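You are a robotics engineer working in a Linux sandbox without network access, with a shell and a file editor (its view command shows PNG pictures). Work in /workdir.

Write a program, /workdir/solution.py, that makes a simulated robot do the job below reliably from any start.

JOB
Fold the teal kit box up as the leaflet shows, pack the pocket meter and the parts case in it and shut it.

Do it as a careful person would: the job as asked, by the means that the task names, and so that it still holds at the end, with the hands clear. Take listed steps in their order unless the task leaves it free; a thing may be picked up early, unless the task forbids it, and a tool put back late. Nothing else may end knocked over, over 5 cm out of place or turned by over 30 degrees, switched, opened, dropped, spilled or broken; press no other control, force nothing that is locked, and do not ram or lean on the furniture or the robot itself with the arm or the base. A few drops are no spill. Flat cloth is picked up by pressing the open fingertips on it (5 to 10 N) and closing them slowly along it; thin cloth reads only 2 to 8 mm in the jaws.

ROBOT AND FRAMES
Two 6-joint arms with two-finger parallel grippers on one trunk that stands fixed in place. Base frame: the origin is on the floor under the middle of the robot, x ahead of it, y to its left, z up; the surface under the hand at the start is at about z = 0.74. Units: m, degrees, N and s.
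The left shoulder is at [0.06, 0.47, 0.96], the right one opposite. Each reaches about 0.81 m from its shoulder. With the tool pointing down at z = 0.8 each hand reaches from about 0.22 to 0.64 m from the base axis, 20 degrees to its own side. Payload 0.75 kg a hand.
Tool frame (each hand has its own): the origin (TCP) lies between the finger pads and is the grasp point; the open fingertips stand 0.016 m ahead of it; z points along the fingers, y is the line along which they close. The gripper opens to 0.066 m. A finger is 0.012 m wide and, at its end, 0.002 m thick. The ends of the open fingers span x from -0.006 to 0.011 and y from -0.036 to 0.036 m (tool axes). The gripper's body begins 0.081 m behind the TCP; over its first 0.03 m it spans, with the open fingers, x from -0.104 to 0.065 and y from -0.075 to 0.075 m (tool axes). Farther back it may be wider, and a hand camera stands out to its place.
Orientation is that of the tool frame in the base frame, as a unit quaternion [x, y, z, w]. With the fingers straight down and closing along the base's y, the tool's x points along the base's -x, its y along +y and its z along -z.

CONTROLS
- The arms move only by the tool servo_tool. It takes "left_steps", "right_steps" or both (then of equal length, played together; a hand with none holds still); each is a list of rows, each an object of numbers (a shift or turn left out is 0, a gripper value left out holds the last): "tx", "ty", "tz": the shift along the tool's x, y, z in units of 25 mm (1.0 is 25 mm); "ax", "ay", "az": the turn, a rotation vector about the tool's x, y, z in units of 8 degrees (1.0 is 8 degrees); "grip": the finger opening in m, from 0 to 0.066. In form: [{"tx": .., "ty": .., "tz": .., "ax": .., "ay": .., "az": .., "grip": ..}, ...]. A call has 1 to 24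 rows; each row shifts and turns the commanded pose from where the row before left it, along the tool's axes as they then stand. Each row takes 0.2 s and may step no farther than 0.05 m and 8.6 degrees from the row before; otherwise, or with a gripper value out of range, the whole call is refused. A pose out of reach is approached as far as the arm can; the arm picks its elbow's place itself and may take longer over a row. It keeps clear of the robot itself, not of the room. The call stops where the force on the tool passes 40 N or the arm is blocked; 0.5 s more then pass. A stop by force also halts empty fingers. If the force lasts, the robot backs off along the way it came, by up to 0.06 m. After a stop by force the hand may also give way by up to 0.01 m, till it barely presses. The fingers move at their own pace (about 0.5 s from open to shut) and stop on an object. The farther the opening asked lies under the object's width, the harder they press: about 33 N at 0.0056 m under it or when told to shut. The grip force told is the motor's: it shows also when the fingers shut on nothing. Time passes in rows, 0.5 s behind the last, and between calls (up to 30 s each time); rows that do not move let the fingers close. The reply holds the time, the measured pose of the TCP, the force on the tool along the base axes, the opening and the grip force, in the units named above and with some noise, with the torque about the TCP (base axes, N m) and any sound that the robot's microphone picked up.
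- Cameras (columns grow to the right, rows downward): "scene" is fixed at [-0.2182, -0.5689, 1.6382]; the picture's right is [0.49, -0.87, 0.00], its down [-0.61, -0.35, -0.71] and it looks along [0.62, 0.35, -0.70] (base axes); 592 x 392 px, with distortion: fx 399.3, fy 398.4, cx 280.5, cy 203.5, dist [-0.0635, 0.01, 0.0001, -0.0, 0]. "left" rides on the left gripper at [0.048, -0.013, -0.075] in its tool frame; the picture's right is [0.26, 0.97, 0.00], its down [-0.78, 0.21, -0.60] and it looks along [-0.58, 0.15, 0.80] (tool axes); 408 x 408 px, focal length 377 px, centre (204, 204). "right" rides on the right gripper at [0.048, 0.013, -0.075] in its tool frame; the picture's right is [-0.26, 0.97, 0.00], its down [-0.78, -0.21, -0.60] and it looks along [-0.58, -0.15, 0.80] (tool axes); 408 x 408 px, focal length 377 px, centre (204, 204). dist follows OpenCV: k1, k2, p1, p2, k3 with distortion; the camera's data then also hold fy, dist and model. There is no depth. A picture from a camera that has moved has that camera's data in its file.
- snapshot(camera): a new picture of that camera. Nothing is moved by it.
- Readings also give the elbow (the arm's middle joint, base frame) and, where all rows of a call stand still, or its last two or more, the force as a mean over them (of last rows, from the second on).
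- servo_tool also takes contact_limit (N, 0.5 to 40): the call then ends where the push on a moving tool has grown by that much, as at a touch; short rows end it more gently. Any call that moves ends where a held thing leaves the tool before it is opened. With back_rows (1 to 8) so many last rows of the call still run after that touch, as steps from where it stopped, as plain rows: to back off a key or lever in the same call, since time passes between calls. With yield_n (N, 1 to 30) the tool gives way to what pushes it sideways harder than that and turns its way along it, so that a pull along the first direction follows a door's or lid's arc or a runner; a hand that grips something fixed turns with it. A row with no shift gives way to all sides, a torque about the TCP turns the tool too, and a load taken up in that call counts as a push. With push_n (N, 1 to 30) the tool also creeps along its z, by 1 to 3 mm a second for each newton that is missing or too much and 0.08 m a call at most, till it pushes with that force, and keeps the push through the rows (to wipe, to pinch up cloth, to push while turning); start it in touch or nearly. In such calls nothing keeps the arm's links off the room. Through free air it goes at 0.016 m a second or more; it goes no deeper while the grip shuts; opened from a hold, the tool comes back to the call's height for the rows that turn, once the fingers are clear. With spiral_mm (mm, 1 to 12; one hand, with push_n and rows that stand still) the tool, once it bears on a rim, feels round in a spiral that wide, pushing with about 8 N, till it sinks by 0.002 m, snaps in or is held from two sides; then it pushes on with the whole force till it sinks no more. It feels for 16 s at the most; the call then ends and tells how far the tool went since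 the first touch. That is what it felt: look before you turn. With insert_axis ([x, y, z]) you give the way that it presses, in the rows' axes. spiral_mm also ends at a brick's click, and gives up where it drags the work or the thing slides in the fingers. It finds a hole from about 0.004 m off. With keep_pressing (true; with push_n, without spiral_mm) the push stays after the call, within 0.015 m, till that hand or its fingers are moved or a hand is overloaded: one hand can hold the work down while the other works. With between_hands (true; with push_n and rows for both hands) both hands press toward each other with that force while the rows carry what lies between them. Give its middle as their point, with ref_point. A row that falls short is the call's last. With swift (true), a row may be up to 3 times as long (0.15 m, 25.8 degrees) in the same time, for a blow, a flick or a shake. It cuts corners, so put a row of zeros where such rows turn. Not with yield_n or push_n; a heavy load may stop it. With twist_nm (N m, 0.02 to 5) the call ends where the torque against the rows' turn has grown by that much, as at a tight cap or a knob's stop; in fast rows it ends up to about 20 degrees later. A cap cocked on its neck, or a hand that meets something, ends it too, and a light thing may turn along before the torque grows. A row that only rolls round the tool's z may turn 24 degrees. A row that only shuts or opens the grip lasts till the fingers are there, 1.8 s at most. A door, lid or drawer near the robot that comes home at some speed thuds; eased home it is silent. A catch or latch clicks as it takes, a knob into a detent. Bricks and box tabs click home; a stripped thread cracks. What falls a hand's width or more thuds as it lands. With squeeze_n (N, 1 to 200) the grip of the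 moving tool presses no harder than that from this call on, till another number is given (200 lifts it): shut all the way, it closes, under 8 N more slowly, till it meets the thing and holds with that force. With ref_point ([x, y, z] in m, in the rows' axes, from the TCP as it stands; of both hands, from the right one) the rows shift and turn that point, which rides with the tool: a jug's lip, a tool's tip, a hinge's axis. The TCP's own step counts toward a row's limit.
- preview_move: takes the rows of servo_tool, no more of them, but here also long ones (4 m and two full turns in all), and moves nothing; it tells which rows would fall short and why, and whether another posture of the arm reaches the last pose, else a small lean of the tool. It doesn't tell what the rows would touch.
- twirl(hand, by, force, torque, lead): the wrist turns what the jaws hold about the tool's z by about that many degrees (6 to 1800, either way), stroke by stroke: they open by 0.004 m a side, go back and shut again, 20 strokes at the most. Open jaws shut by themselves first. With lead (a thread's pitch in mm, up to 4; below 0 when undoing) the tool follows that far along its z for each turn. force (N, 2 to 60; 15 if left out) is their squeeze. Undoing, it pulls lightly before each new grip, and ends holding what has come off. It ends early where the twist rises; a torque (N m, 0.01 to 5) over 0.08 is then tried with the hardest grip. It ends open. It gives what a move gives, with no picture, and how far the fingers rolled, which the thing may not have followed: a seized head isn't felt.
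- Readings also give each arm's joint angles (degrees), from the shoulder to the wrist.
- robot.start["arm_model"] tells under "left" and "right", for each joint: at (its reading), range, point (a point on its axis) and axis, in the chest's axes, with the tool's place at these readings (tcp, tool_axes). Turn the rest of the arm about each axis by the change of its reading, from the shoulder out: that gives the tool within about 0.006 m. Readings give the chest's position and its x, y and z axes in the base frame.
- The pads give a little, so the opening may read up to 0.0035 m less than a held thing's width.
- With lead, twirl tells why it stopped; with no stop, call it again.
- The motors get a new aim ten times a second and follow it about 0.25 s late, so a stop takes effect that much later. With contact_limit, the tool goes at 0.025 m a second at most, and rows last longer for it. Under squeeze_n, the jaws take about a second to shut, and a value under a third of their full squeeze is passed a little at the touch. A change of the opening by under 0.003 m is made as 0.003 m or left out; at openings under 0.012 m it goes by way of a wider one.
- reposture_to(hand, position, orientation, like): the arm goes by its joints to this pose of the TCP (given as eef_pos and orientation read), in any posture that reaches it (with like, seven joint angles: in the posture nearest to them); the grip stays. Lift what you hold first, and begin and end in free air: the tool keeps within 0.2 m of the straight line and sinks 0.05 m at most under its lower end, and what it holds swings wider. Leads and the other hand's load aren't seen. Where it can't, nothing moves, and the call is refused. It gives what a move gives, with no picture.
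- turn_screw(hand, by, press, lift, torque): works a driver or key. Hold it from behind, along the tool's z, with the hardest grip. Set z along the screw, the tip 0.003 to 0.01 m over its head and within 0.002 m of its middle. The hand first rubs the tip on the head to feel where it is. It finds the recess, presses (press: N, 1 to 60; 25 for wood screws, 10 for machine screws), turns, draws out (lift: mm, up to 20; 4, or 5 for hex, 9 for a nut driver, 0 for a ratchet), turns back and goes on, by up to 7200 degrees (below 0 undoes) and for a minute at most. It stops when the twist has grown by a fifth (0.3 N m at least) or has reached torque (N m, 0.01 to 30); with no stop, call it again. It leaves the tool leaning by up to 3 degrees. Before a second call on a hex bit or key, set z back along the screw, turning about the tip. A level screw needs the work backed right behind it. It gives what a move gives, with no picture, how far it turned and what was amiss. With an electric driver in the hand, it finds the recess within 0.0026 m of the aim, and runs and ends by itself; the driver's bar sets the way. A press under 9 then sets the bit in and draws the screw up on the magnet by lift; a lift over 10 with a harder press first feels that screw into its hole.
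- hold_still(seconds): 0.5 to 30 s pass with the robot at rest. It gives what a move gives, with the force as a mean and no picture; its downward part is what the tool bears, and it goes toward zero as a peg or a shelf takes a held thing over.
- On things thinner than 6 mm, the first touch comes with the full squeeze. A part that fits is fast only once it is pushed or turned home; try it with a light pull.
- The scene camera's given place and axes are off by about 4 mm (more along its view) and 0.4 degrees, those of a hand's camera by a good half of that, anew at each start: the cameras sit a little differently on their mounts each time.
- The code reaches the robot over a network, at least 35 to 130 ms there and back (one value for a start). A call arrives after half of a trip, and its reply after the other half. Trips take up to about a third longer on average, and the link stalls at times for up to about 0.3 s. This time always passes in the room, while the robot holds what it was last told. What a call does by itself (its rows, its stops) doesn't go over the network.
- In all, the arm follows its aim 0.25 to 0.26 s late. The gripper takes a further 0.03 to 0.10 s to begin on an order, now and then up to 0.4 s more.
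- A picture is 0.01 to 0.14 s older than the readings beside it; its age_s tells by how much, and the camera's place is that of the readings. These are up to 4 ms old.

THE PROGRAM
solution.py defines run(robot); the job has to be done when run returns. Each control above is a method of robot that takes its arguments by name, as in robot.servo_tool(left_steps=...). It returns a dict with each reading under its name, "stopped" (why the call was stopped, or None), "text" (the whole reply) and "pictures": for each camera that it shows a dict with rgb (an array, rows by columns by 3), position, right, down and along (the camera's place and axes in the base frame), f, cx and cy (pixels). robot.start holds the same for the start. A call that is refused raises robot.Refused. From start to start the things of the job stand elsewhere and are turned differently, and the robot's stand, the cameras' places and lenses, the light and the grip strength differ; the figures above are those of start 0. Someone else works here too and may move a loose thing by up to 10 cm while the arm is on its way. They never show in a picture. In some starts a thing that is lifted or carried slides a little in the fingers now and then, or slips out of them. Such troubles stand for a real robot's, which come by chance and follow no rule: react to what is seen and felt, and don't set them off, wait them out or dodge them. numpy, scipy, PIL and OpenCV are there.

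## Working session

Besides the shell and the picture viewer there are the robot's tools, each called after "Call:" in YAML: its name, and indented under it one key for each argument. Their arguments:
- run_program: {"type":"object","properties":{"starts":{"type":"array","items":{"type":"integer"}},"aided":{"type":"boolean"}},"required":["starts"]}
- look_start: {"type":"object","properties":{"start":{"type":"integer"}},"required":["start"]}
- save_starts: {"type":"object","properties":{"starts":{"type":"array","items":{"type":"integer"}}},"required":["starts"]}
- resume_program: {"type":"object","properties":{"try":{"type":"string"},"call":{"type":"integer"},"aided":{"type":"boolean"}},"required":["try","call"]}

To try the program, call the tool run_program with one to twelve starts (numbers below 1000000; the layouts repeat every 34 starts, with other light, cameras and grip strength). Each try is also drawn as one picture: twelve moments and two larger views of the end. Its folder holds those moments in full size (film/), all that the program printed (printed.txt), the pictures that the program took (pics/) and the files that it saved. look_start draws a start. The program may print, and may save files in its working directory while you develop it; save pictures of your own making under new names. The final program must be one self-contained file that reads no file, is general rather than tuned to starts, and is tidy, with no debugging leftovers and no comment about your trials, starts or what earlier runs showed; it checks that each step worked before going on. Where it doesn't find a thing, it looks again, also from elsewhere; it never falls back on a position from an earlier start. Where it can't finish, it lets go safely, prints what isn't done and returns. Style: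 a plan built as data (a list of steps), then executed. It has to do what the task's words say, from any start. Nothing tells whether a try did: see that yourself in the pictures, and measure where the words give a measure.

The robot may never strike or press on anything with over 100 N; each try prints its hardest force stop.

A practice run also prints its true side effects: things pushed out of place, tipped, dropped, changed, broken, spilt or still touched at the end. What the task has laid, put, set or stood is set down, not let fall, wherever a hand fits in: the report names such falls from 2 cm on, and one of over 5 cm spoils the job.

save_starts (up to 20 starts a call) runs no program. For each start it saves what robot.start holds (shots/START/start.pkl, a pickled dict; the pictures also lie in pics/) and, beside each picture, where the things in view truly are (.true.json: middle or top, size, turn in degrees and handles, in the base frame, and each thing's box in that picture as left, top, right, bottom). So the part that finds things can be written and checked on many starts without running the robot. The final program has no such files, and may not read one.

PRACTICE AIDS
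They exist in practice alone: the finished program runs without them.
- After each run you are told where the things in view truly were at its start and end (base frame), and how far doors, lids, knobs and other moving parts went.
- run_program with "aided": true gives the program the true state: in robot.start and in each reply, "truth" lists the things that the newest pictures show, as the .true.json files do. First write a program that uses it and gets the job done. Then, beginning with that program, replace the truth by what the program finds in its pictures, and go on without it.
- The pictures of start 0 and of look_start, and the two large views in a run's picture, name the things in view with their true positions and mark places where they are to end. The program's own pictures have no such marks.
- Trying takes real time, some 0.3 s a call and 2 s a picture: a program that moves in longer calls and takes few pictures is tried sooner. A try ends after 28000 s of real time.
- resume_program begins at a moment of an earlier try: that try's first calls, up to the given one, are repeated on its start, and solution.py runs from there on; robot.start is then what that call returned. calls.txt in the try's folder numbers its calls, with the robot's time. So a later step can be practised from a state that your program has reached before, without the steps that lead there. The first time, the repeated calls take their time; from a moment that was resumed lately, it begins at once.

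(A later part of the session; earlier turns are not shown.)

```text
truly, parts that move: teal kit box back wall turns from 90 (shut) to 0 (open) degrees: 0 at the start, -1.2 to 90.5 on the way, 90.3 at the end; teal kit box lid turns from 90 (shut) to 0 (open) degrees: 0 at the start, -0.2 to 92 on the way, 92 at the end; teal kit box left back ear turns from 90 (shut) to 0 (open) degrees: 0 at the start, -25.5 to 150 on the way, 90.5 at the end; teal kit box left lid wing turns from 90 (shut) to 0 (open) degrees: 0 at the start, 0 to 143.8 on the way, 87.9 at the end; teal kit box right back ear turns from 90 (shut) to 0 (open) degrees: 0 at the start, -23.4 to 151 on the way, 90.5 at the end; teal kit box right lid wing turns from 90 (shut) to 0 (open) degrees: 0 at the start, 0 to 144.9 on the way, 87.9 at the end; teal kit box lid flap turns from 90 (shut) to 0 (open) degrees: -0 at the start, -17.9 to 135.7 on the way, 88.2 at the end; teal kit box left side turns from 90 (shut) to 0 (open) degrees: 0 at the start, 0 to 145.3 on the way, 89.5 at the end

start 49: the program ran to its end; ended at 1218 s after 426 calls; force stops 0; side effects: none; picture: runs/076_start49/film.png
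truly, at the start (base frame, m): teal kit box middle [0.398, 0.018, 0.741], turned 156.0 degrees; pocket meter middle [0.366, 0.356, 0.748], turned 156.0 degrees; teal kit box inside top [0.398, 0.017, 0.743], turned 156.0 degrees; parts case middle [0.478, -0.325, 0.748], turned -111.0 degrees; teal kit box lid middle [0.309, -0.18, 0.741], turned to -0.0 degrees (shut 90.0, open 0.0); teal kit box back wall middle [0.353, -0.083, 0.741], turned to -0.0 degrees (shut 90.0, open 0.0); teal kit box right lid wing middle [0.216, -0.142, 0.741], turned to 0.0 degrees (shut 90.0, open 0.0); teal kit box left lid wing middle [0.4, -0.224, 0.741], turned to 0.0 degrees (shut 90.0, open 0.0); teal kit box right front ear middle [0.343, 0.166, 0.741], turned to -0.0 degrees (shut 90.0, open 0.0); teal kit box right back ear middle [0.252, -0.037, 0.741], turned to 0.0 degrees (shut 90.0, open 0.0); teal kit box left back ear middle [0.454, -0.128, 0.741], turned to 0.0 degrees (shut 90.0, open 0.0); teal kit box right side middle [0.297, 0.064, 0.741], turned to 0.0 degrees (shut 90.0, open 0.0); teal kit box lid flap middle [0.268, -0.273, 0.741], turned to 0.0 degrees (shut 90.0, open 0.0); teal kit box front wall middle [0.444, 0.12, 0.741], turned to -0.0 degrees (shut 90.0, open 0.0); teal kit box wall top middle [0.455, 0.145, 0.741], turned to -0.0 degrees (shut 90.0, open 0.0); teal kit box inner wall middle [0.467, 0.17, 0.741], turned to -0.0 degrees (shut 90.0, open 0.0)
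truly, at the end (base frame, m): teal kit box middle [0.372, 0.02, 0.741], turned -178.0 degrees; pocket meter middle [0.368, 0.05, 0.751], turned 92.0 degrees; teal kit box inside top [0.372, 0.018, 0.743], turned -178.0 degrees; parts case middle [0.376, -0.022, 0.751], turned -89.0 degrees; orange pulley middle [0.401, 0.525, 0.762], turned 180.0 degrees; teal kit box wall top middle [0.369, 0.103, 0.791], turned to 89.1 degrees (shut 90.0, open 0.0); pulley rest middle [0.4, 0.525, 0.745], turned -90.0 degrees; teal kit box front wall middle [0.369, 0.106, 0.766], turned to 89.4 degrees (shut 90.0, open 0.0); teal kit box back wall middle [0.375, -0.068, 0.766], turned to 87.3 degrees (shut 90.0, open 0.0); teal kit box right back ear middle [0.315, -0.066, 0.766], turned to 89.4 degrees (shut 90.0, open 0.0); teal kit box left back ear middle [0.434, -0.062, 0.766], turned to 89.4 degrees (shut 90.0, open 0.0); white bearing cap middle [0.439, 0.617, 0.762], turned -90.0 degrees; teal kit box lid middle [0.372, 0.012, 0.792], turned to 91.7 degrees (shut 90.0, open 0.0); teal kit box right side middle [0.285, 0.017, 0.766], turned to 89.5 degrees (shut 90.0, open 0.0); white bearing post middle [0.511, 0.617, 0.773], turned -90.0 degrees; teal kit box left side middle [0.458, 0.022, 0.766], turned to 89.5 degrees (shut 90.0, open 0.0)
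truly, parts that move: teal kit box lid turns from 90 (shut) to 0 (open) degrees: -0 at the start, -0.2 to 92.2 on the way, 91.7 at the end; teal kit box back wall turns from 90 (shut) to 0 (open) degrees: -0 at the start, -3 to 90.5 on the way, 87.3 at the end; teal kit box right lid wing turns from 90 (shut) to 0 (open) degrees: 0 at the start, 0 to 147.3 on the way, 87.9 at the end; teal kit box left lid wing turns from 90 (shut) to 0 (open) degrees: 0 at the start, 0 to 147.8 on the way, 88.1 at the end; teal kit box right front ear turns from 90 (shut) to 0 (open) degrees: -0 at the start, -26.1 to 152.5 on the way, 89.6 at the end; teal kit box right back ear turns from 90 (shut) to 0 (open) degrees: 0 at the start, -26.1 to 151.8 on the way, 89.4 at the end; teal kit box left back ear turns from 90 (shut) to 0 (open) degrees: 0 at the start, -12.8 to 149 on the way, 89.4 at the end; teal kit box right side turns from 90 (shut) to 0 (open) degrees: 0 at the start, 0 to 145.5 on the way, 89.5 at the end

start 52: the program ran to its end; ended at 1231 s after 424 calls; force stops 0; side effects: none; picture: runs/076_start52/film.png
truly, at the start (base frame, m): teal kit box middle [0.413, 0.149, 0.741], turned 156.0 degrees; pocket meter middle [0.513, 0.402, 0.748], turned 39.0 degrees; teal kit box inside top [0.412, 0.147, 0.743], turned 156.0 degrees; parts case middle [0.524, -0.239, 0.748], turned -85.0 degrees; teal kit box lid middle [0.324, -0.05, 0.741], turned to 0.0 degrees (shut 90.0, open 0.0); teal kit box left lid wing middle [0.415, -0.094, 0.741], turned to 0.0 degrees (shut 90.0, open 0.0); teal kit box lid flap middle [0.282, -0.142, 0.741], turned to 0.0 degrees (shut 90.0, open 0.0); teal kit box back wall middle [0.367, 0.047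, 0.741], turned to -0.0 degrees (shut 90.0, open 0.0); teal kit box right lid wing middle [0.23, -0.011, 0.741], turned to 0.0 degrees (shut 90.0, open 0.0); teal kit box right side middle [0.312, 0.194, 0.741], turned to 0.0 degrees (shut 90.0, open 0.0); teal kit box left back ear middle [0.469, 0.002, 0.741], turned to 0.0 degrees (shut 90.0, open 0.0); teal kit box right front ear middle [0.358, 0.297, 0.741], turned to -0.0 degrees (shut 90.0, open 0.0); teal kit box front wall middle [0.459, 0.25, 0.741], turned to -0.0 degrees (shut 90.0, open 0.0); teal kit box wall top middle [0.47, 0.276, 0.741], turned to -0.0 degrees (shut 90.0, open 0.0); teal kit box right back ear middle [0.266, 0.093, 0.741], turned to 0.0 degrees (shut 90.0, open 0.0); teal kit box inner wall middle [0.481, 0.301, 0.741], turned to -0.0 degrees (shut 90.0, open 0.0)
truly, at the end (base frame, m): teal kit box middle [0.379, 0.021, 0.741], turned 178.0 degrees; pocket meter middle [0.384, 0.051, 0.751], turned 88.0 degrees; teal kit box inside top [0.379, 0.02, 0.743], turned 178.0 degrees; parts case middle [0.376, -0.018, 0.751], turned 88.0 degrees; teal kit box wall top middle [0.382, 0.105, 0.791], turned to 89.5 degrees (shut 90.0, open 0.0); teal kit box front wall middle [0.383, 0.108, 0.766], turned to 89.4 degrees (shut 90.0, open 0.0); teal kit box inner wall middle [0.382, 0.101, 0.766], turned to 89.6 degrees (shut 90.0, open 0.0); orange pulley middle [0.401, 0.575, 0.762], turned 180.0 degrees; teal kit box back wall middle [0.376, -0.065, 0.766], turned to 90.3 degrees (shut 90.0, open 0.0); teal kit box right back ear middle [0.317, -0.06, 0.766], turned to 89.8 degrees (shut 90.0, open 0.0); pulley rest middle [0.4, 0.575, 0.745], turned -90.0 degrees; teal kit box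 left back ear middle [0.436, -0.064, 0.766], turned to 89.8 degrees (shut 90.0, open 0.0); teal kit box lid middle [0.379, 0.017, 0.787], turned to 92.0 degrees (shut 90.0, open 0.0); teal kit box right side middle [0.293, 0.024, 0.766], turned to 89.6 degrees (shut 90.0, open 0.0); teal kit box left side middle [0.466, 0.018, 0.766], turned to 89.4 degrees (shut 90.0, open 0.0); white bearing post middle [0.511, 0.667, 0.773], turned -90.0 degrees
truly, parts that move: teal kit box lid turns from 90 (shut) to 0 (open) degrees: 0 at the start, -0.2 to 92 on the way, 92 at the end; teal kit box left lid wing turns from 90 (shut) to 0 (open) degrees: 0 at the start, 0 to 145.2 on the way, 87.9 at the end; teal kit box lid flap turns from 90 (shut) to 0 (open) degrees: 0 at the start, -19 to 136 on the way, 88.3 at the end; teal kit box back wall turns from 90 (shut) to 0 (open) degrees: -0 at the start, -1.5 to 90.5 on the way, 90.3 at the end; teal kit box right lid wing turns from 90 (shut) to 0 (open) degrees: 0 at the start, 0 to 147.2 on the way, 87.9 at the end; teal kit box right side turns from 90 (shut) to 0 (open) degrees: 0 at the start, 0 to 147.3 on the way, 89.6 at the end; teal kit box left back ear turns from 90 (shut) to 0 (open) degrees: 0 at the start, -27.2 to 149.2 on the way, 89.8 at the end; teal kit box right front ear turns from 90 (shut) to 0 (open) degrees: -0 at the start, -30.3 to 150.7 on the way, 89.6 at the end

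start 53: the program ran to its end; ended at 1214 s after 432 calls; force stops 0; side effects: none; picture: runs/076_start53/film.png
truly, at the start (base frame, m): teal kit box middle [0.424, 0.064, 0.741], turned -161.0 degrees; pocket meter middle [0.434, 0.439, 0.748], turned 137.0 degrees; teal kit box inside top [0.425, 0.062, 0.743], turned -161.0 degrees; parts case middle [0.476, -0.319, 0.748], turned -73.0 degrees; teal kit box inner wall middle [0.37, 0.221, 0.741], turned to 0.0 degrees (shut 90.0, open 0.0); teal kit box wall top middle [0.379, 0.195, 0.741], turned to -0.0 degrees (shut 90.0, open 0.0); teal kit box front wall middle [0.388, 0.169, 0.741], turned to -0.0 degrees (shut 90.0, open 0.0); teal kit box left front ear middle [0.493, 0.206, 0.741], turned to -0.0 degrees (shut 90.0, open 0.0); teal kit box right back ear middle [0.355, -0.077, 0.741], turned to 0.0 degrees (shut 90.0, open 0.0); teal kit box right front ear middle [0.283, 0.134, 0.741], turned to -0.0 degrees (shut 90.0, open 0.0); teal kit box right lid wing middle [0.399, -0.178, 0.741], turned to 0.0 degrees (shut 90.0, open 0.0); teal kit box back wall middle [0.46, -0.042, 0.741], turned to -0.0 degrees (shut 90.0, open 0.0); teal kit box right side middle [0.319, 0.028, 0.741], turned to 0.0 degrees (shut 90.0, open 0.0); teal kit box lid middle [0.494, -0.142, 0.741], turned to 0.0 degrees (shut 90.0, open 0.0); teal kit box left side middle [0.529, 0.099, 0.741], turned to 0.0 degrees (shut 90.0, open 0.0); teal kit box lid flap middle [0.527, -0.238, 0.741], turned to 0.0 degrees (shut 90.0, open 0.0)
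truly, at the end (base frame, m): teal kit box middle [0.37, 0.018, 0.741], turned 180.0 degrees; pocket meter middle [0.367, 0.046, 0.751], turned -90.0 degrees; teal kit box inside top [0.37, 0.016, 0.743], turned 180.0 degrees; parts case middle [0.369, -0.021, 0.751], turned -90.0 degrees; teal kit box wall top middle [0.37, 0.101, 0.791], turned to 90.3 degrees (shut 90.0, open 0.0); teal kit box front wall middle [0.37, 0.105, 0.766], turned to 89.4 degrees (shut 90.0, open 0.0); teal kit box back wall middle [0.369, -0.069, 0.766], turned to 90.3 degrees (shut 90.0, open 0.0); teal kit box right back ear middle [0.31, -0.065, 0.766], turned to 89.9 degrees (shut 90.0, open 0.0); orange pulley middle [0.451, 0.575, 0.762], turned 180.0 degrees; teal kit box left back ear middle [0.428, -0.066, 0.766], turned to 89.8 degrees (shut 90.0, open 0.0); pulley rest middle [0.45, 0.575, 0.745], turned -90.0 degrees; teal kit box lid middle [0.37, 0.013, 0.787], turned to 92.0 degrees (shut 90.0, open 0.0); teal kit box right side middle [0.283, 0.018, 0.766], turned to 89.5 degrees (shut 90.0, open 0.0); teal kit box right lid wing middle [0.287, 0.016, 0.768], turned to 87.9 degrees (shut 90.0, open 0.0); teal kit box left side middle [0.456, 0.017, 0.766], turned to 89.5 degrees (shut 90.0, open 0.0); white bearing cap middle [0.489, 0.667, 0.762], turned -90.0 degrees
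truly, parts that move: teal kit box inner wall turns from 90 (shut) to 0 (open) degrees: 0 at the start, -1.6 to 109.5 on the way, 88.9 at the end; teal kit box wall top turns from 90 (shut) to 0 (open) degrees: -0 at the start, -0.3 to 97.8 on the way, 90.3 at the end; teal kit box front wall turns from 90 (shut) to 0 (open) degrees: -0 at the start, -1.1 to 90.6 on the way, 89.4 at the end; teal kit box left front ear turns from 90 (shut) to 0 (open) degrees: -0 at the start, -25.1 to 149.1 on the way, 89.6 at the end; teal kit box right back ear turns from 90 (shut) to 0 (open) degrees: 0 at the start, -29.1 to 151.9 on the way, 89.9 at the end; teal kit box right front ear turns from 90 (shut) to 0 (open) degrees: -0 at the start, -29.2 to 152.3 on the way, 89.6 at the end; teal kit box right lid wing turns from 90 (shut) to 0 (open) degrees: 0 at the start, 0 to 146.2 on the way, 87.9 at the end; teal kit box back wall turns from 90 (shut) to 0 (open) degrees: -0 at the start, -1 to 90.5 on the way, 90.3 at the end

start 70: the program ran to its end; ended at 1188 s after 426 calls; force stops 0; side effects: none; picture: runs/076_start70/film.png
truly, at the start (base frame, m): teal kit box middle [0.425, -0.064, 0.741], turned 157.0 degrees; pocket meter middle [0.312, 0.273, 0.748], turned 66.0 degrees; teal kit box inside top [0.424, -0.066, 0.743], turned 157.0 degrees; parts case middle [0.357, -0.4, 0.751], turned -47.0 degrees; teal kit box right front ear middle [0.367, 0.083, 0.742], turned to -0.0 degrees (shut 90.0, open 0.0); teal kit box right side middle [0.322, -0.02, 0.742], turned to -0.0 degrees (shut 90.0, open 0.0); teal kit box front wall middle [0.468, 0.038, 0.741], turned to -0.0 degrees (shut 90.0, open 0.0); teal kit box wall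 top middle [0.479, 0.064, 0.741], turned to -0.0 degrees (shut 90.0, open 0.0); teal kit box inner wall middle [0.49, 0.089, 0.741], turned to -0.0 degrees (shut 90.0, open 0.0); teal kit box left lid wing middle [0.431, -0.306, 0.742], turned to 0.0 degrees (shut 90.0, open 0.0); teal kit box lid middle [0.339, -0.264, 0.742], turned to 0.0 degrees (shut 90.0, open 0.0); teal kit box left back ear middle [0.483, -0.209, 0.741], turned to 0.0 degrees (shut 90.0, open 0.0); teal kit box lid flap middle [0.299, -0.357, 0.741], turned to -0.0 degrees (shut 90.0, open 0.0); teal kit box back wall middle [0.381, -0.166, 0.741], turned to -0.0 degrees (shut 90.0, open 0.0); teal kit box right back ear middle [0.279, -0.122, 0.741], turned to 0.0 degrees (shut 90.0, open 0.0); teal kit box left front ear middle [0.571, -0.004, 0.742], turned to 0.0 degrees (shut 90.0, open 0.0)
truly, at the end (base frame, m): teal kit box middle [0.371, 0.019, 0.741], turned 180.0 degrees; pocket meter middle [0.371, 0.05, 0.751], turned 90.0 degrees; teal kit box inside top [0.371, 0.017, 0.743], turned 180.0 degrees; parts case middle [0.368, -0.02, 0.751], turned -90.0 degrees; orange pulley middle [0.351, 0.475, 0.762], turned 180.0 degrees; pulley rest middle [0.35, 0.475, 0.745], turned -90.0 degrees; teal kit box wall top middle [0.371, 0.102, 0.791], turned to 89.2 degrees (shut 90.0, open 0.0); teal kit box front wall middle [0.371, 0.105, 0.766], turned to 89.4 degrees (shut 90.0, open 0.0); teal kit box inner wall middle [0.371, 0.098, 0.766], turned to 90.0 degrees (shut 90.0, open 0.0); white bearing cap middle [0.389, 0.567, 0.762], turned -90.0 degrees; blue thumb nut middle [0.3, 0.56, 0.747], turned -90.0 degrees; teal kit box back wall middle [0.37, -0.068, 0.766], turned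 to 90.4 degrees (shut 90.0, open 0.0); teal kit box right back ear middle [0.311, -0.064, 0.766], turned to 89.9 degrees (shut 90.0, open 0.0); teal kit box left back ear middle [0.429, -0.065, 0.766], turned to 89.9 degrees (shut 90.0, open 0.0); green brush holder middle [0.384, 0.623, 0.777], turned -90.0 degrees; motor parts holder middle [0.425, 0.595, 0.75], turned -90.0 degrees
truly, parts that move: teal kit box right front ear turns from 90 (shut) to 0 (open) degrees: -0 at the start, -24.6 to 152 on the way, 89.6 at the end; teal kit box right side turns from 90 (shut) to 0 (open) degrees: -0 at the start, -0 to 145 on the way, 89.5 at the end; teal kit box front wall turns from 90 (shut) to 0 (open) degrees: -0 at the start, -1.3 to 90.6 on the way, 89.4 at the end; teal kit box wall top turns from 90 (shut) to 0 (open) degrees: -0 at the start, -0.3 to 98.2 on the way, 89.2 at the end; teal kit box inner wall turns from 90 (shut) to 0 (open) degrees: -0 at the start, -0 to 108.5 on the way, 90 at the end; teal kit box left lid wing turns from 90 (shut) to 0 (open) degrees: 0 at the start, -0.3 to 145.5 on the way, 87.8 at the end; teal kit box lid turns from 90 (shut) to 0 (open) degrees: 0 at the start, -1.8 to 91.9 on the way, 91.9 at the end; teal kit box left back ear turns from 90 (shut) to 0 (open) degrees: 0 at the start, -10.5 to 148.7 on the way, 89.9 at the end

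start 74: the program ran to its end; ended at 1148 s after 404 calls; force stops 0; side effects: none; picture: runs/076_start74/film.png
truly, at the start (base frame, m): teal kit box middle [0.382, -0.029, 0.741], turned -169.0 degrees; pocket meter middle [0.553, 0.288, 0.748], turned -118.0 degrees; teal kit box inside top [0.382, -0.03, 0.743], turned -169.0 degrees; parts case middle [0.375, -0.41, 0.75], turned -45.0 degrees; teal kit box lid middle [0.422, -0.242, 0.742], turned to 0.0 degrees (shut 90.0, open 0.0); teal kit box right lid wing middle [0.323, -0.264, 0.742], turned to 0.0 degrees (shut 90.0, open 0.0); teal kit box lid flap middle [0.441, -0.342, 0.741], turned to -0.0 degrees (shut 90.0, open 0.0); teal kit box back wall middle [0.402, -0.138, 0.741], turned to -0.0 degrees (shut 90.0, open 0.0); teal kit box left lid wing middle [0.522, -0.226, 0.742], turned to -0.0 degrees (shut 90.0, open 0.0); teal kit box right back ear middle [0.293, -0.158, 0.741], turned to 0.0 degrees (shut 90.0, open 0.0); teal kit box right front ear middle [0.252, 0.061, 0.742], turned to 0.0 degrees (shut 90.0, open 0.0); teal kit box wall top middle [0.356, 0.108, 0.741], turned to 0.0 degrees (shut 90.0, open 0.0); teal kit box inner wall middle [0.351, 0.135, 0.741], turned to 0.0 degrees (shut 90.0, open 0.0); teal kit box front wall middle [0.361, 0.081, 0.741], turned to 0.0 degrees (shut 90.0, open 0.0); teal kit box left back ear middle [0.511, -0.117, 0.741], turned to 0.0 degrees (shut 90.0, open 0.0); teal kit box right side middle [0.272, -0.049, 0.741], turned to 0.0 degrees (shut 90.0, open 0.0)
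truly, at the end (base frame, m): teal kit box middle [0.376, 0.021, 0.741], turned -178.0 degrees; pocket meter middle [0.378, 0.048, 0.751], turned -89.0 degrees; teal kit box inside top [0.376, 0.019, 0.743], turned -178.0 degrees; parts case middle [0.377, -0.019, 0.751], turned -88.0 degrees; orange pulley middle [0.401, 0.475, 0.762], turned 180.0 degrees; pulley rest middle [0.4, 0.475, 0.745], turned -90.0 degrees; teal kit box wall top middle [0.374, 0.104, 0.791], turned to 88.9 degrees (shut 90.0, open 0.0); teal kit box front wall middle [0.373, 0.107, 0.766], turned to 89.4 degrees (shut 90.0, open 0.0); blue thumb nut middle [0.35, 0.56, 0.747], turned -90.0 degrees; white bearing cap middle [0.439, 0.567, 0.762], turned -90.0 degrees; teal kit box right back ear middle [0.319, -0.064, 0.766], turned to 89.9 degrees (shut 90.0, open 0.0); teal kit box back wall middle [0.378, -0.066, 0.766], turned to 90.4 degrees (shut 90.0, open 0.0); teal kit box left back ear middle [0.438, -0.061, 0.766], turned to 89.9 degrees (shut 90.0, open 0.0); white bearing post middle [0.511, 0.567, 0.773], turned -90.0 degrees; green brush holder middle [0.434, 0.623, 0.777], turned -90.0 degrees; motor parts holder middle [0.475, 0.595, 0.75], turned -90.0 degrees
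truly, parts that move: teal kit box lid turns from 90 (shut) to 0 (open) degrees: 0 at the start, -1 to 91.9 on the way, 91.9 at the end; teal kit box right lid wing turns from 90 (shut) to 0 (open) degrees: 0 at the start, 0 to 145.3 on the way, 87.9 at the end; teal kit box lid flap turns from 90 (shut) to 0 (open) degrees: -0 at the start, -18.4 to 135.8 on the way, 88.4 at the end; teal kit box back wall turns from 90 (shut) to 0 (open) degrees: -0 at the start, -1.9 to 90.5 on the way, 90.4 at the end; teal kit box left lid wing turns from 90 (shut) to 0 (open) degrees: -0 at the start, -0.1 to 146.7 on the way, 87.9 at the end; teal kit box right back ear turns from 90 (shut) to 0 (open) degrees: 0 at the start, -27.9 to 151.4 on the way, 89.9 at the end; teal kit box right front ear turns from 90 (shut) to 0 (open) degrees: 0 at the start, -27.9 to 151.6 on the way, 89.6 at the end; teal kit box wall top turns from 90 (shut) to 0 (open) degrees: 0 at the start, -1.3 to 98.1 on the way, 88.9 at the end

start 75: the program ran to its end; ended at 1209 s after 413 calls; force stops 0; side effects: none; picture: runs/076_start75/film.png
truly, at the start (base frame, m): teal kit box middle [0.389, 0.043, 0.741], turned -160.0 degrees; pocket meter middle [0.345, 0.347, 0.748], turned 38.0 degrees; teal kit box inside top [0.39, 0.042, 0.743], turned -160.0 degrees; parts case middle [0.527, -0.348, 0.748], turned 2.0 degrees; teal kit box inner wall middle [0.333, 0.2, 0.741], turned to 0.0 degrees (shut 90.0, open 0.0); teal kit box wall top middle [0.342, 0.174, 0.741], turned to -0.0 degrees (shut 90.0, open 0.0); teal kit box front wall middle [0.351, 0.148, 0.741], turned to -0.0 degrees (shut 90.0, open 0.0); teal kit box left front ear middle [0.455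, 0.187, 0.741], turned to -0.0 degrees (shut 90.0, open 0.0); teal kit box right back ear middle [0.323, -0.098, 0.741], turned to 0.0 degrees (shut 90.0, open 0.0); teal kit box right lid wing middle [0.37, -0.198, 0.741], turned to 0.0 degrees (shut 90.0, open 0.0); teal kit box back wall middle [0.427, -0.061, 0.741], turned to -0.0 degrees (shut 90.0, open 0.0); teal kit box right front ear middle [0.247, 0.111, 0.741], turned to -0.0 degrees (shut 90.0, open 0.0); teal kit box lid middle [0.464, -0.161, 0.741], turned to 0.0 degrees (shut 90.0, open 0.0); teal kit box right side middle [0.285, 0.006, 0.741], turned to 0.0 degrees (shut 90.0, open 0.0); teal kit box left side middle [0.494, 0.081, 0.741], turned to 0.0 degrees (shut 90.0, open 0.0); teal kit box lid flap middle [0.498, -0.256, 0.741], turned to 0.0 degrees (shut 90.0, open 0.0)
truly, at the end (base frame, m): teal kit box middle [0.372, 0.016, 0.741], turned 179.0 degrees; pocket meter middle [0.373, 0.047, 0.751], turned 89.0 degrees; teal kit box inside top [0.372, 0.014, 0.743], turned 179.0 degrees; parts case middle [0.373, -0.023, 0.751], turned -91.0 degrees; teal kit box wall top middle [0.374, 0.099, 0.79], turned to 90.7 degrees (shut 90.0, open 0.0); teal kit box front wall middle [0.374, 0.102, 0.766], turned to 89.4 degrees (shut 90.0, open 0.0); teal kit box inner wall middle [0.373, 0.095, 0.766], turned to 88.5 degrees (shut 90.0, open 0.0); teal kit box back wall middle [0.37, -0.071, 0.766], turned to 90.4 degrees (shut 90.0, open 0.0); teal kit box right back ear middle [0.311, -0.067, 0.766], turned to 89.8 degrees (shut 90.0, open 0.0); teal kit box left back ear middle [0.429, -0.069, 0.766], turned to 89.8 degrees (shut 90.0, open 0.0); blue thumb nut middle [0.35, 0.61, 0.747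], turned -90.0 degrees; teal kit box lid middle [0.372, 0.011, 0.787], turned to 92.0 degrees (shut 90.0, open 0.0); teal kit box right side middle [0.285, 0.017, 0.766], turned to 89.5 degrees (shut 90.0, open 0.0); white bearing post middle [0.511, 0.617, 0.773], turned -90.0 degrees; teal kit box left side middle [0.459, 0.014, 0.766], turned to 89.5 degrees (shut 90.0, open 0.0); green brush holder middle [0.434, 0.673, 0.777], turned -90.0 degrees
truly, parts that move: teal kit box inner wall turns from 90 (shut) to 0 (open) degrees: 0 at the start, -0.1 to 105.9 on the way, 88.5 at the end; teal kit box wall top turns from 90 (shut) to 0 (open) degrees: -0 at the start, -0.4 to 98.1 on the way, 90.7 at the end; teal kit box front wall turns from 90 (shut) to 0 (open) degrees: -0 at the start, -1.4 to 90.6 on the way, 89.4 at the end; teal kit box left front ear turns from 90 (shut) to 0 (open) degrees: -0 at the start, -26.3 to 149.4 on the way, 89.6 at the end; teal kit box right back ear turns from 90 (shut) to 0 (open) degrees: 0 at the start, -27.9 to 152.1 on the way, 89.8 at the end; teal kit box right lid wing turns from 90 (shut) to 0 (open) degrees: 0 at the start, 0 to 146.7 on the way, 87.9 at the end; teal kit box back wall turns from 90 (shut) to 0 (open) degrees: -0 at the start, -1.1 to 90.5 on the way, 90.4 at the end; teal kit box right front ear turns from 90 (shut) to 0 (open) degrees: -0 at the start, -27.9 to 151.5 on the way, 89.6 at the end

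start 78: the program ran to its end; ended at 1246 s after 422 calls; force stops 0; side effects: none; picture: runs/076_start78/film.png
truly, at the start (base frame, m): teal kit box middle [0.385, 0.093, 0.741], turned 151.0 degrees; pocket meter middle [0.499, 0.487, 0.748], turned 151.0 degrees; teal kit box inside top [0.384, 0.091, 0.743], turned 151.0 degrees; parts case middle [0.465, -0.24, 0.748], turned 11.0 degrees; teal kit box back wall middle [0.33, -0.004, 0.741], turned to -0.0 degrees (shut 90.0, open 0.0); teal kit box left back ear middle [0.427, -0.058, 0.741], turned to 0.0 degrees (shut 90.0, open 0.0); teal kit box lid middle [0.278, -0.097, 0.741], turned to -0.0 degrees (shut 90.0, open 0.0); teal kit box left lid wing middle [0.364, -0.149, 0.741], turned to 0.0 degrees (shut 90.0, open 0.0); teal kit box right back ear middle [0.234, 0.051, 0.741], turned to 0.0 degrees (shut 90.0, open 0.0); teal kit box left side middle [0.482, 0.038, 0.741], turned to 0.0 degrees (shut 90.0, open 0.0); teal kit box right lid wing middle [0.188, -0.05, 0.741], turned to 0.0 degrees (shut 90.0, open 0.0); teal kit box lid flap middle [0.228, -0.185, 0.741], turned to 0.0 degrees (shut 90.0, open 0.0); teal kit box right side middle [0.288, 0.147, 0.741], turned to 0.0 degrees (shut 90.0, open 0.0); teal kit box right front ear middle [0.343, 0.245, 0.741], turned to -0.0 degrees (shut 90.0, open 0.0); teal kit box inner wall middle [0.467, 0.238, 0.741], turned to -0.0 degrees (shut 90.0, open 0.0); teal kit box wall top middle [0.453, 0.214, 0.741], turned to -0.0 degrees (shut 90.0, open 0.0)
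truly, at the end (base frame, m): teal kit box middle [0.376, 0.023, 0.741], turned 179.0 degrees; pocket meter middle [0.376, 0.054, 0.751], turned 89.0 degrees; teal kit box inside top [0.376, 0.021, 0.743], turned 179.0 degrees; parts case middle [0.376, -0.014, 0.751], turned -90.0 degrees; teal kit box wall top middle [0.378, 0.106, 0.791], turned to 87.3 degrees (shut 90.0, open 0.0); teal kit box front wall middle [0.378, 0.11, 0.766], turned to 89.4 degrees (shut 90.0, open 0.0); teal kit box inner wall middle [0.378, 0.103, 0.767], turned to 91.9 degrees (shut 90.0, open 0.0); teal kit box back wall middle [0.375, -0.064, 0.766], turned to 89.6 degrees (shut 90.0, open 0.0); teal kit box right back ear middle [0.316, -0.059, 0.766], turned to 89.6 degrees (shut 90.0, open 0.0); teal kit box left back ear middle [0.434, -0.062, 0.766], turned to 89.6 degrees (shut 90.0, open 0.0); orange pulley middle [0.401, 0.625, 0.762], turned 180.0 degrees; teal kit box lid middle [0.376, 0.017, 0.787], turned to 92.8 degrees (shut 90.0, open 0.0); teal kit box right side middle [0.29, 0.024, 0.766], turned to 89.9 degrees (shut 90.0, open 0.0); teal kit box right lid wing middle [0.293, 0.022, 0.768], turned to 87.9 degrees (shut 90.0, open 0.0); pulley rest middle [0.4, 0.625, 0.745], turned -90.0 degrees; teal kit box left side middle [0.463, 0.021, 0.766], turned to 89.5 degrees (shut 90.0, open 0.0)
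truly, parts that move: teal kit box back wall turns from 90 (shut) to 0 (open) degrees: -0 at the start, -1.2 to 90.5 on the way, 89.6 at the end; teal kit box left back ear turns from 90 (shut) to 0 (open) degrees: 0 at the start, -27.4 to 149.2 on the way, 89.6 at the end; teal kit box lid turns from 90 (shut) to 0 (open) degrees: -0 at the start, -1.7 to 92.8 on the way, 92.8 at the end; teal kit box left lid wing turns from 90 (shut) to 0 (open) degrees: 0 at the start, 0 to 142.8 on the way, 87.9 at the end; teal kit box right back ear turns from 90 (shut) to 0 (open) degrees: 0 at the start, -52.9 to 149.9 on the way, 89.6 at the end; teal kit box left side turns from 90 (shut) to 0 (open) degrees: 0 at the start, 0 to 146 on the way, 89.5 at the end; teal kit box right lid wing turns from 90 (shut) to 0 (open) degrees: 0 at the start, 0 to 146.7 on the way, 87.9 at the end; teal kit box lid flap turns from 90 (shut) to 0 (open) degrees: 0 at the start, -16.5 to 136.2 on the way, 87.4 at the end

start 79: the program ran to its end; ended at 1326 s after 486 calls; force stops 0; side effects: none; picture: runs/076_start79/film.png
truly, at the start (base frame, m): teal kit box middle [0.493, -0.027, 0.741], turned 176.0 degrees; pocket meter middle [0.468, 0.384, 0.748], turned 124.0 degrees; teal kit box inside top [0.493, -0.028, 0.743], turned 176.0 degrees; parts case middle [0.47, -0.376, 0.751], turned 154.0 degrees; teal kit box right lid wing middle [0.377, -0.24, 0.742], turned to 0.0 degrees (shut 90.0, open 0.0); teal kit box right back ear middle [0.374, -0.129, 0.741], turned to 0.0 degrees (shut 90.0, open 0.0); teal kit box lid middle [0.478, -0.243, 0.742], turned to 0.0 degrees (shut 90.0, open 0.0); teal kit box back wall middle [0.485, -0.138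, 0.741], turned to -0.0 degrees (shut 90.0, open 0.0); teal kit box lid flap middle [0.471, -0.345, 0.741], turned to -0.0 degrees (shut 90.0, open 0.0); teal kit box right side middle [0.382, -0.019, 0.741], turned to -0.0 degrees (shut 90.0, open 0.0); teal kit box right front ear middle [0.39, 0.093, 0.741], turned to 0.0 degrees (shut 90.0, open 0.0); teal kit box left lid wing middle [0.578, -0.253, 0.742], turned to 0.0 degrees (shut 90.0, open 0.0); teal kit box left back ear middle [0.596, -0.145, 0.741], turned to 0.0 degrees (shut 90.0, open 0.0); teal kit box front wall middle [0.5, 0.084, 0.741], turned to 0.0 degrees (shut 90.0, open 0.0); teal kit box wall top middle [0.502, 0.112, 0.741], turned to 0.0 degrees (shut 90.0, open 0.0); teal kit box inner wall middle [0.504, 0.14, 0.741], turned to 0.0 degrees (shut 90.0, open 0.0)
truly, at the end (base frame, m): teal kit box middle [0.374, 0.025, 0.741], turned 179.0 degrees; pocket meter middle [0.373, 0.055, 0.751], turned -91.0 degrees; teal kit box inside top [0.374, 0.023, 0.743], turned 179.0 degrees; parts case middle [0.371, -0.012, 0.751], turned -91.0 degrees; teal kit box wall top middle [0.376, 0.109, 0.791], turned to 89.2 degrees (shut 90.0, open 0.0); orange pulley middle [0.401, 0.525, 0.762], turned 180.0 degrees; teal kit box front wall middle [0.376, 0.112, 0.766], turned to 89.4 degrees (shut 90.0, open 0.0); pulley rest middle [0.4, 0.525, 0.745], turned -90.0 degrees; teal kit box back wall middle [0.372, -0.061, 0.766], turned to 90.5 degrees (shut 90.0, open 0.0); teal kit box right back ear middle [0.313, -0.057, 0.766], turned to 90.0 degrees (shut 90.0, open 0.0); teal kit box left back ear middle [0.432, -0.059, 0.766], turned to 90.0 degrees (shut 90.0, open 0.0); teal kit box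 lid middle [0.374, 0.02, 0.787], turned to 91.9 degrees (shut 90.0, open 0.0); teal kit box right side middle [0.287, 0.027, 0.766], turned to 89.4 degrees (shut 90.0, open 0.0); white bearing post middle [0.511, 0.617, 0.773], turned -90.0 degrees; teal kit box left side middle [0.461, 0.023, 0.766], turned to 89.7 degrees (shut 90.0, open 0.0); motor parts holder middle [0.475, 0.645, 0.75], turned -90.0 degrees
truly, parts that move: teal kit box right lid wing turns from 90 (shut) to 0 (open) degrees: 0 at the start, 0 to 145.4 on the way, 87.8 at the end; teal kit box right back ear turns from 90 (shut) to 0 (open) degrees: 0 at the start, -25.5 to 151 on the way, 90 at the end; teal kit box lid turns from 90 (shut) to 0 (open) degrees: 0 at the start, -9.1 to 91.9 on the way, 91.9 at the end; teal kit box back wall turns from 90 (shut) to 0 (open) degrees: -0 at the start, -0.7 to 90.5 on the way, 90.5 at the end; teal kit box lid flap turns from 90 (shut) to 0 (open) degrees: -0 at the start, -17.6 to 138.4 on the way, 88.4 at the end; teal kit box right side turns from 90 (shut) to 0 (open) degrees: -0 at the start, -0 to 145.3 on the way, 89.4 at the end; teal kit box right front ear turns from 90 (shut) to 0 (open) degrees: 0 at the start, -25.6 to 152.2 on the way, 89.6 at the end; teal kit box left lid wing turns from 90 (shut) to 0 (open) degrees: 0 at the start, 0 to 142.4 on the way, 87.9 at the end

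start 80: the program ran to its end; ended at 1174 s after 411 calls; force stops 0; side effects: none; picture: runs/076_start80/film.png
truly, at the start (base frame, m): teal kit box middle [0.454, 0.021, 0.741], turned -170.0 degrees; pocket meter middle [0.393, 0.313, 0.748], turned 97.0 degrees; teal kit box inside top [0.454, 0.019, 0.743], turned -170.0 degrees; parts case middle [0.502, -0.398, 0.748], turned -163.0 degrees; teal kit box right lid wing middle [0.394, -0.214, 0.741], turned to 0.0 degrees (shut 90.0, open 0.0); teal kit box right back ear middle [0.365, -0.108, 0.741], turned to 0.0 degrees (shut 90.0, open 0.0); teal kit box lid middle [0.493, -0.193, 0.741], turned to 0.0 degrees (shut 90.0, open 0.0); teal kit box back wall middle [0.474, -0.088, 0.741], turned to -0.0 degrees (shut 90.0, open 0.0); teal kit box lid flap middle [0.511, -0.293, 0.741], turned to 0.0 degrees (shut 90.0, open 0.0); teal kit box right front ear middle [0.325, 0.112, 0.741], turned to -0.0 degrees (shut 90.0, open 0.0); teal kit box right side middle [0.345, 0.001, 0.741], turned to 0.0 degrees (shut 90.0, open 0.0); teal kit box inner wall middle [0.424, 0.185, 0.741], turned to 0.0 degrees (shut 90.0, open 0.0); teal kit box wall top middle [0.429, 0.158, 0.741], turned to -0.0 degrees (shut 90.0, open 0.0); teal kit box front wall middle [0.434, 0.131, 0.741], turned to -0.0 degrees (shut 90.0, open 0.0); teal kit box left lid wing middle [0.593, -0.178, 0.741], turned to 0.0 degrees (shut 90.0, open 0.0); teal kit box left back ear middle [0.583, -0.068, 0.741], turned to 0.0 degrees (shut 90.0, open 0.0)
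truly, at the end (base frame, m): teal kit box middle [0.372, 0.021, 0.741], turned 179.0 degrees; pocket meter middle [0.374, 0.05, 0.751], turned -92.0 degrees; teal kit box inside top [0.372, 0.02, 0.743], turned 179.0 degrees; parts case middle [0.373, -0.02, 0.751], turned 89.0 degrees; orange pulley middle [0.401, 0.475, 0.762], turned 180.0 degrees; pulley rest middle [0.4, 0.475, 0.745], turned -90.0 degrees; teal kit box wall top middle [0.374, 0.105, 0.791], turned to 88.8 degrees (shut 90.0, open 0.0); teal kit box front wall middle [0.374, 0.108, 0.766], turned to 89.4 degrees (shut 90.0, open 0.0); teal kit box inner wall middle [0.374, 0.101, 0.767], turned to 90.4 degrees (shut 90.0, open 0.0); blue thumb nut middle [0.35, 0.56, 0.747], turned -90.0 degrees; white bearing cap middle [0.439, 0.567, 0.762], turned -90.0 degrees; teal kit box back wall middle [0.37, -0.065, 0.766], turned to 90.4 degrees (shut 90.0, open 0.0); teal kit box right back ear middle [0.311, -0.06, 0.766], turned to 89.9 degrees (shut 90.0, open 0.0); teal kit box left back ear middle [0.429, -0.063, 0.766], turned to 89.9 degrees (shut 90.0, open 0.0); white bearing post middle [0.511, 0.567, 0.773], turned -90.0 degrees; green brush holder middle [0.434, 0.623, 0.777], turned -90.0 degrees
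truly, parts that move: teal kit box right lid wing turns from 90 (shut) to 0 (open) degrees: 0 at the start, 0 to 146.5 on the way, 87.9 at the end; teal kit box right back ear turns from 90 (shut) to 0 (open) degrees: 0 at the start, -25.9 to 152.7 on the way, 89.9 at the end; teal kit box lid turns from 90 (shut) to 0 (open) degrees: 0 at the start, -4.4 to 91.9 on the way, 91.9 at the end; teal kit box back wall turns from 90 (shut) to 0 (open) degrees: -0 at the start, -1.5 to 90.5 on the way, 90.4 at the end; teal kit box lid flap turns from 90 (shut) to 0 (open) degrees: 0 at the start, -18.7 to 137.1 on the way, 88.4 at the end; teal kit box right front ear turns from 90 (shut) to 0 (open) degrees: -0 at the start, -25.9 to 152.4 on the way, 89.6 at the end; teal kit box right side turns from 90 (shut) to 0 (open) degrees: 0 at the start, 0 to 145.4 on the way, 89.5 at the end; teal kit box inner wall turns from 90 (shut) to 0 (open) degrees: 0 at the start, -0.1 to 108.1 on the way, 90.4 at the end
```

```bash
cd /workdir && ./s 076 | grep -v "heard" | cut -c1-150; grep -A14 "^28 " runs/076_start49/out.txt | cut -c1-220
```

```text
== 076_start39
  acts 18:2
  [19] >> #270 stopped in row 24 (left hand): the held thing left the tool; the commanded pose is now the measured one
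  [28] !! The box is folded, packed and shut.
  [28] end #423 1163s real 1960s cpu 91s
== 076_start47
  acts 11:2 18:2
  [19] >> #254 stopped in row 15 (left hand): the held thing left the tool; the commanded pose is now the measured one
  [28] !! The box is folded, packed and shut.
  [28] end #398 1154s real 2033s cpu 92s
== 076_start48
  acts 27:2
  [27] >> #377 stopped in row 1 (right hand): the held thing left the tool; the commanded pose is now the measured one
  [27] !! pack the parts case: the parts case is not in the fingers
  [28] !! The box is folded, packed and shut.
  [28] end #429 1203s real 2111s cpu 90s
== 076_start49
  acts 11:2
  [19] >> #282 stopped in row 1 (left hand): the held thing left the tool; the commanded pose is now the measured one
  [19] >> #284 stopped in row 1 (left hand): the held thing left the tool; the commanded pose is now the measured one
  [28] !! The box is folded, packed and shut.
  [28] end #426 1218s real 2135s cpu 97s
== 076_start52
  acts 5:2 11:2 18:2
  [28] !! The box is folded, packed and shut.
  [28] end #424 1231s real 2052s cpu 98s
== 076_start53
  acts 8:2 18:2 21:2
  [19] >> #282 stopped in row 4 (left hand): the held thing left the tool; the commanded pose is now the measured one
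  [28] !! The box is folded, packed and shut.
  [28] end #432 1214s real 2019s cpu 97s
== 076_start70
  acts 3:2
  [3] >> #65 stopped in row 7 (left hand): the held thing left the tool; the commanded pose is now the measured one
  [3] !! put the pocket meter out of the way: the pocket meter is not in the fingers
  [28] !! The box is folded, packed and shut.
  [28] end #426 1188s real 2096s cpu 94s
== 076_start74
  acts 11:2 18:2
  [28] !! The box is folded, packed and shut.
  [28] end #404 1148s real 1944s cpu 90s
== 076_start75
  acts 5:2 8:2 11:2
  [28] !! The box is folded, packed and shut.
  [28] end #413 1209s real 2026s cpu 91s
== 076_start78
  acts 9:2 11:2 17:2
  [17] >> #231 right hand out of reach, approached as far as the arm can: row 1 (row 1: joint 6 at its end (1 is at the shoulder); short by 0.
  [17] >> #233 right hand out of reach, approached as far as the arm can: row 3 (row 3: joint 6 at its end (1 is at the shoulder); short by 0.
  [17] >> #234 right hand out of reach, approached as far as the arm can: row 2 (row 2: joint 6 at its end (1 is at the shoulder); short by 0.
  [17] !! fold in the near back ear: the fingers have missed the near back ear
  [19] >> #279 stopped in row 15 (left hand): the held thing left the tool; the commanded pose is now the measured one
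  [28] !! The box is folded, packed and shut.
  [28] end #422 1246s real 2076s cpu 93s
== 076_start79
  acts 5:2 6:2 8:3 11:2 18:4
  [6] >> #106 stopped in row 3 (left hand): the held thing left the tool; the commanded pose is now the measured one
  [6] !! put the pocket meter out of the way: the pocket meter is not in the fingers
  [28] !! The box is folded, packed and shut.
  [28] end #486 1326s real 2202s cpu 99s
== 076_start80
  acts 11:2 27:2
  [27] !! pack the parts case: the parts case is no longer where it was seen
  [28] !! The box is folded, packed and shut.
  [28] end #411 1174s real 1959s cpu 90s
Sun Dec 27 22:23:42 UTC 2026
28 #404 1125s shut the lid
   look #406 0.88 pose [368 19] 0.8 err [-2.5 -2.8] -0.2 fw=88/89 wt=92/89 iw=90 bw=6 lid=14/12 fl=79/81 fs=92? fwg=90? ffe=89? fbe=88? ns=88/90 nwg=87 nfe=91/90 nbe=90
   act #406
   look #409 0.98 pose [366 17] 0.8 err [-4.9 -4.6] -0.2 fw=89 wt=92/89 iw=90 bw=6? lid=14/12 fl=79/81 fs=90 fwg=90/88 ffe=89? fbe=88 ns=90 nwg=87 nfe=91/90 nbe=91
   look #425 0.93 pose [369 18] 1.5 err [-2.9 -1.9] -0.5 fw=90 wt=92/89 iw=90 bw=87 lid=92 fl=90/88 fs=90? fwg=90? ffe=89? fbe=88? ns=88/90 nwg=90/88 nfe=91/90 nbe=91
   !! The box is folded, packed and shut.
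end #426 1218s real 2135s cpu 97s
```

```bash
cd /workdir && cat src/h_fold.py | sed -n '/^def on_lid/,$p'
```

```text
def on_lid(card, wall, lid, reach, force, off=2):
    """The way of shut fingers that push on the lid so far from its crease, or on the back wall if that is negative."""
    section = Section(card, (0, -86.5), (0, -1))
    slope = wall + lid * (reach > 0)
    point = chain((WALL, wall), (reach, slope), (off + 5 * abs(polar(slope - 45)[0]), slope - 90))
    return Way(section.at(point), tool(card.yaw - 95, -45), 0.0, section.vector(polar(slope + 90)) * force)


def at_front(card, y, z, tilt, force):
    """The way of open fingers that come over the front and push toward the back."""
    return Way(card.at(0, y, z), tool(card.yaw + 90, -tilt), OPEN, card.y * -force)


def strokes(way, card, *keys):
    return [way(card, *key) for start, end in zip(keys, keys[1:]) for key in np.linspace(start, end, 7)[1:]]


def lifting_keys(card):
    """Keys for on_lid, from where the lid stands until its flap is over the front."""
    lid, slope = min(card['lid'], 50), card['back wall'] + card['lid']
    if lid < 24:
        keys = [(36, 22, 152, 1), (58, 33, 150, 1), (80, 25, 130, 1.5), (90, 30, 118, 2), (90, 50, 110, 2)]
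    else:                   # a lid that has been bent would bend on too early, and its wings would run into the back ears
        keys = [(35, lid, 110, 1), (50, lid, 30, 2), (62, lid, -4, 3), (90, lid, -8, 6), (90, lid + 4, 8, 6),
                (90, 56, 30, 5), (90, 62, 60, 3)]
    slopes, reaches = np.array([(key[0] + key[1], key[2]) for key in keys]).T
    return [(card['back wall'], card['lid'], np.interp(slope, slopes, reaches), 0),
            *(key for key, later in zip(keys, slopes > slope + 8) if later), (90, 67, 104, 2.5)]


TUCKED = (90, 82, 104, 3)


def tuck_lid(bot):
    """Lift the lid from behind while the left fingers stop the box; these then guide the flap in behind the front."""
    card, keys = bot.card, lifting_keys(bot.card)
    stop, pushed = (93, 38, 45, 0), (73, 61, 30, 3)
    push = strokes(at_front, card, stop, (104, 61, 30, 0), (88, 61, 30, 1), pushed)
    lift, under = strokes(on_lid, card, *keys), on_lid(card, *keys[0], 35)
    outside = shifted(under, card.y * -0.04)
    bot.home('right')
    bot.approach('left', [at_front(card, *stop)] + push, card.y * 0.03 + UP * 0.03, 0.01)
    bot.arms['left'].hold, bot.arms['left'].pressing = 'stop', 0
    bot.approach('right', [outside] + lift, card.y * -0.02 + UP * 0.1, 0.01)
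    bot.run('right', through([outside, under, on_lid(card, *keys[0], 12)], 0.012) + lift, 0.3)
    bot.card, bot.arms['left'].hold = card.bent({'back wall': 50, 'lid': 44}), None
    bot.run('left', push)
    bot.play({'left': strokes(at_front, card, pushed, (74, 60, 30, 3), (80, 60, 35, 2)),
              'right': strokes(on_lid, card, keys[-1], (90, 76, 104, 3), TUCKED)})
    bot.move('left', at_front(card, 125, 100, 35, 0), 0.008)
    if bot.arms['right'].tip[2] > on_lid(card, *TUCKED).tip[2] + 0.004:
        raise Trouble('the flap has not gone in behind the front')


def shut_lid(bot):
    """Tuck the lid in unless it is so already, and keep it pressed home until its creases have set."""
    bot.look(View('left', (0, 45, 30), -70, 25, 0.28))
    card = bot.card
    if card['back wall'] + card['lid'] < 160:
        tuck_lid(bot)
    else:
        bot.home('left')
        bot.approach('right', [on_lid(card, *TUCKED, 6)], UP * 0.05, 0.01)
    bot.run('right', strokes(on_lid, card, TUCKED, (90, 89.5, 114, 4)))
    bot.wait(30)
    bot.card = card.bent({'back wall': 90, 'lid': 90, 'flap': 90, wing_name(FAR): 90, wing_name(NEAR): 90})
    bot.rise('right', 0.1)
```

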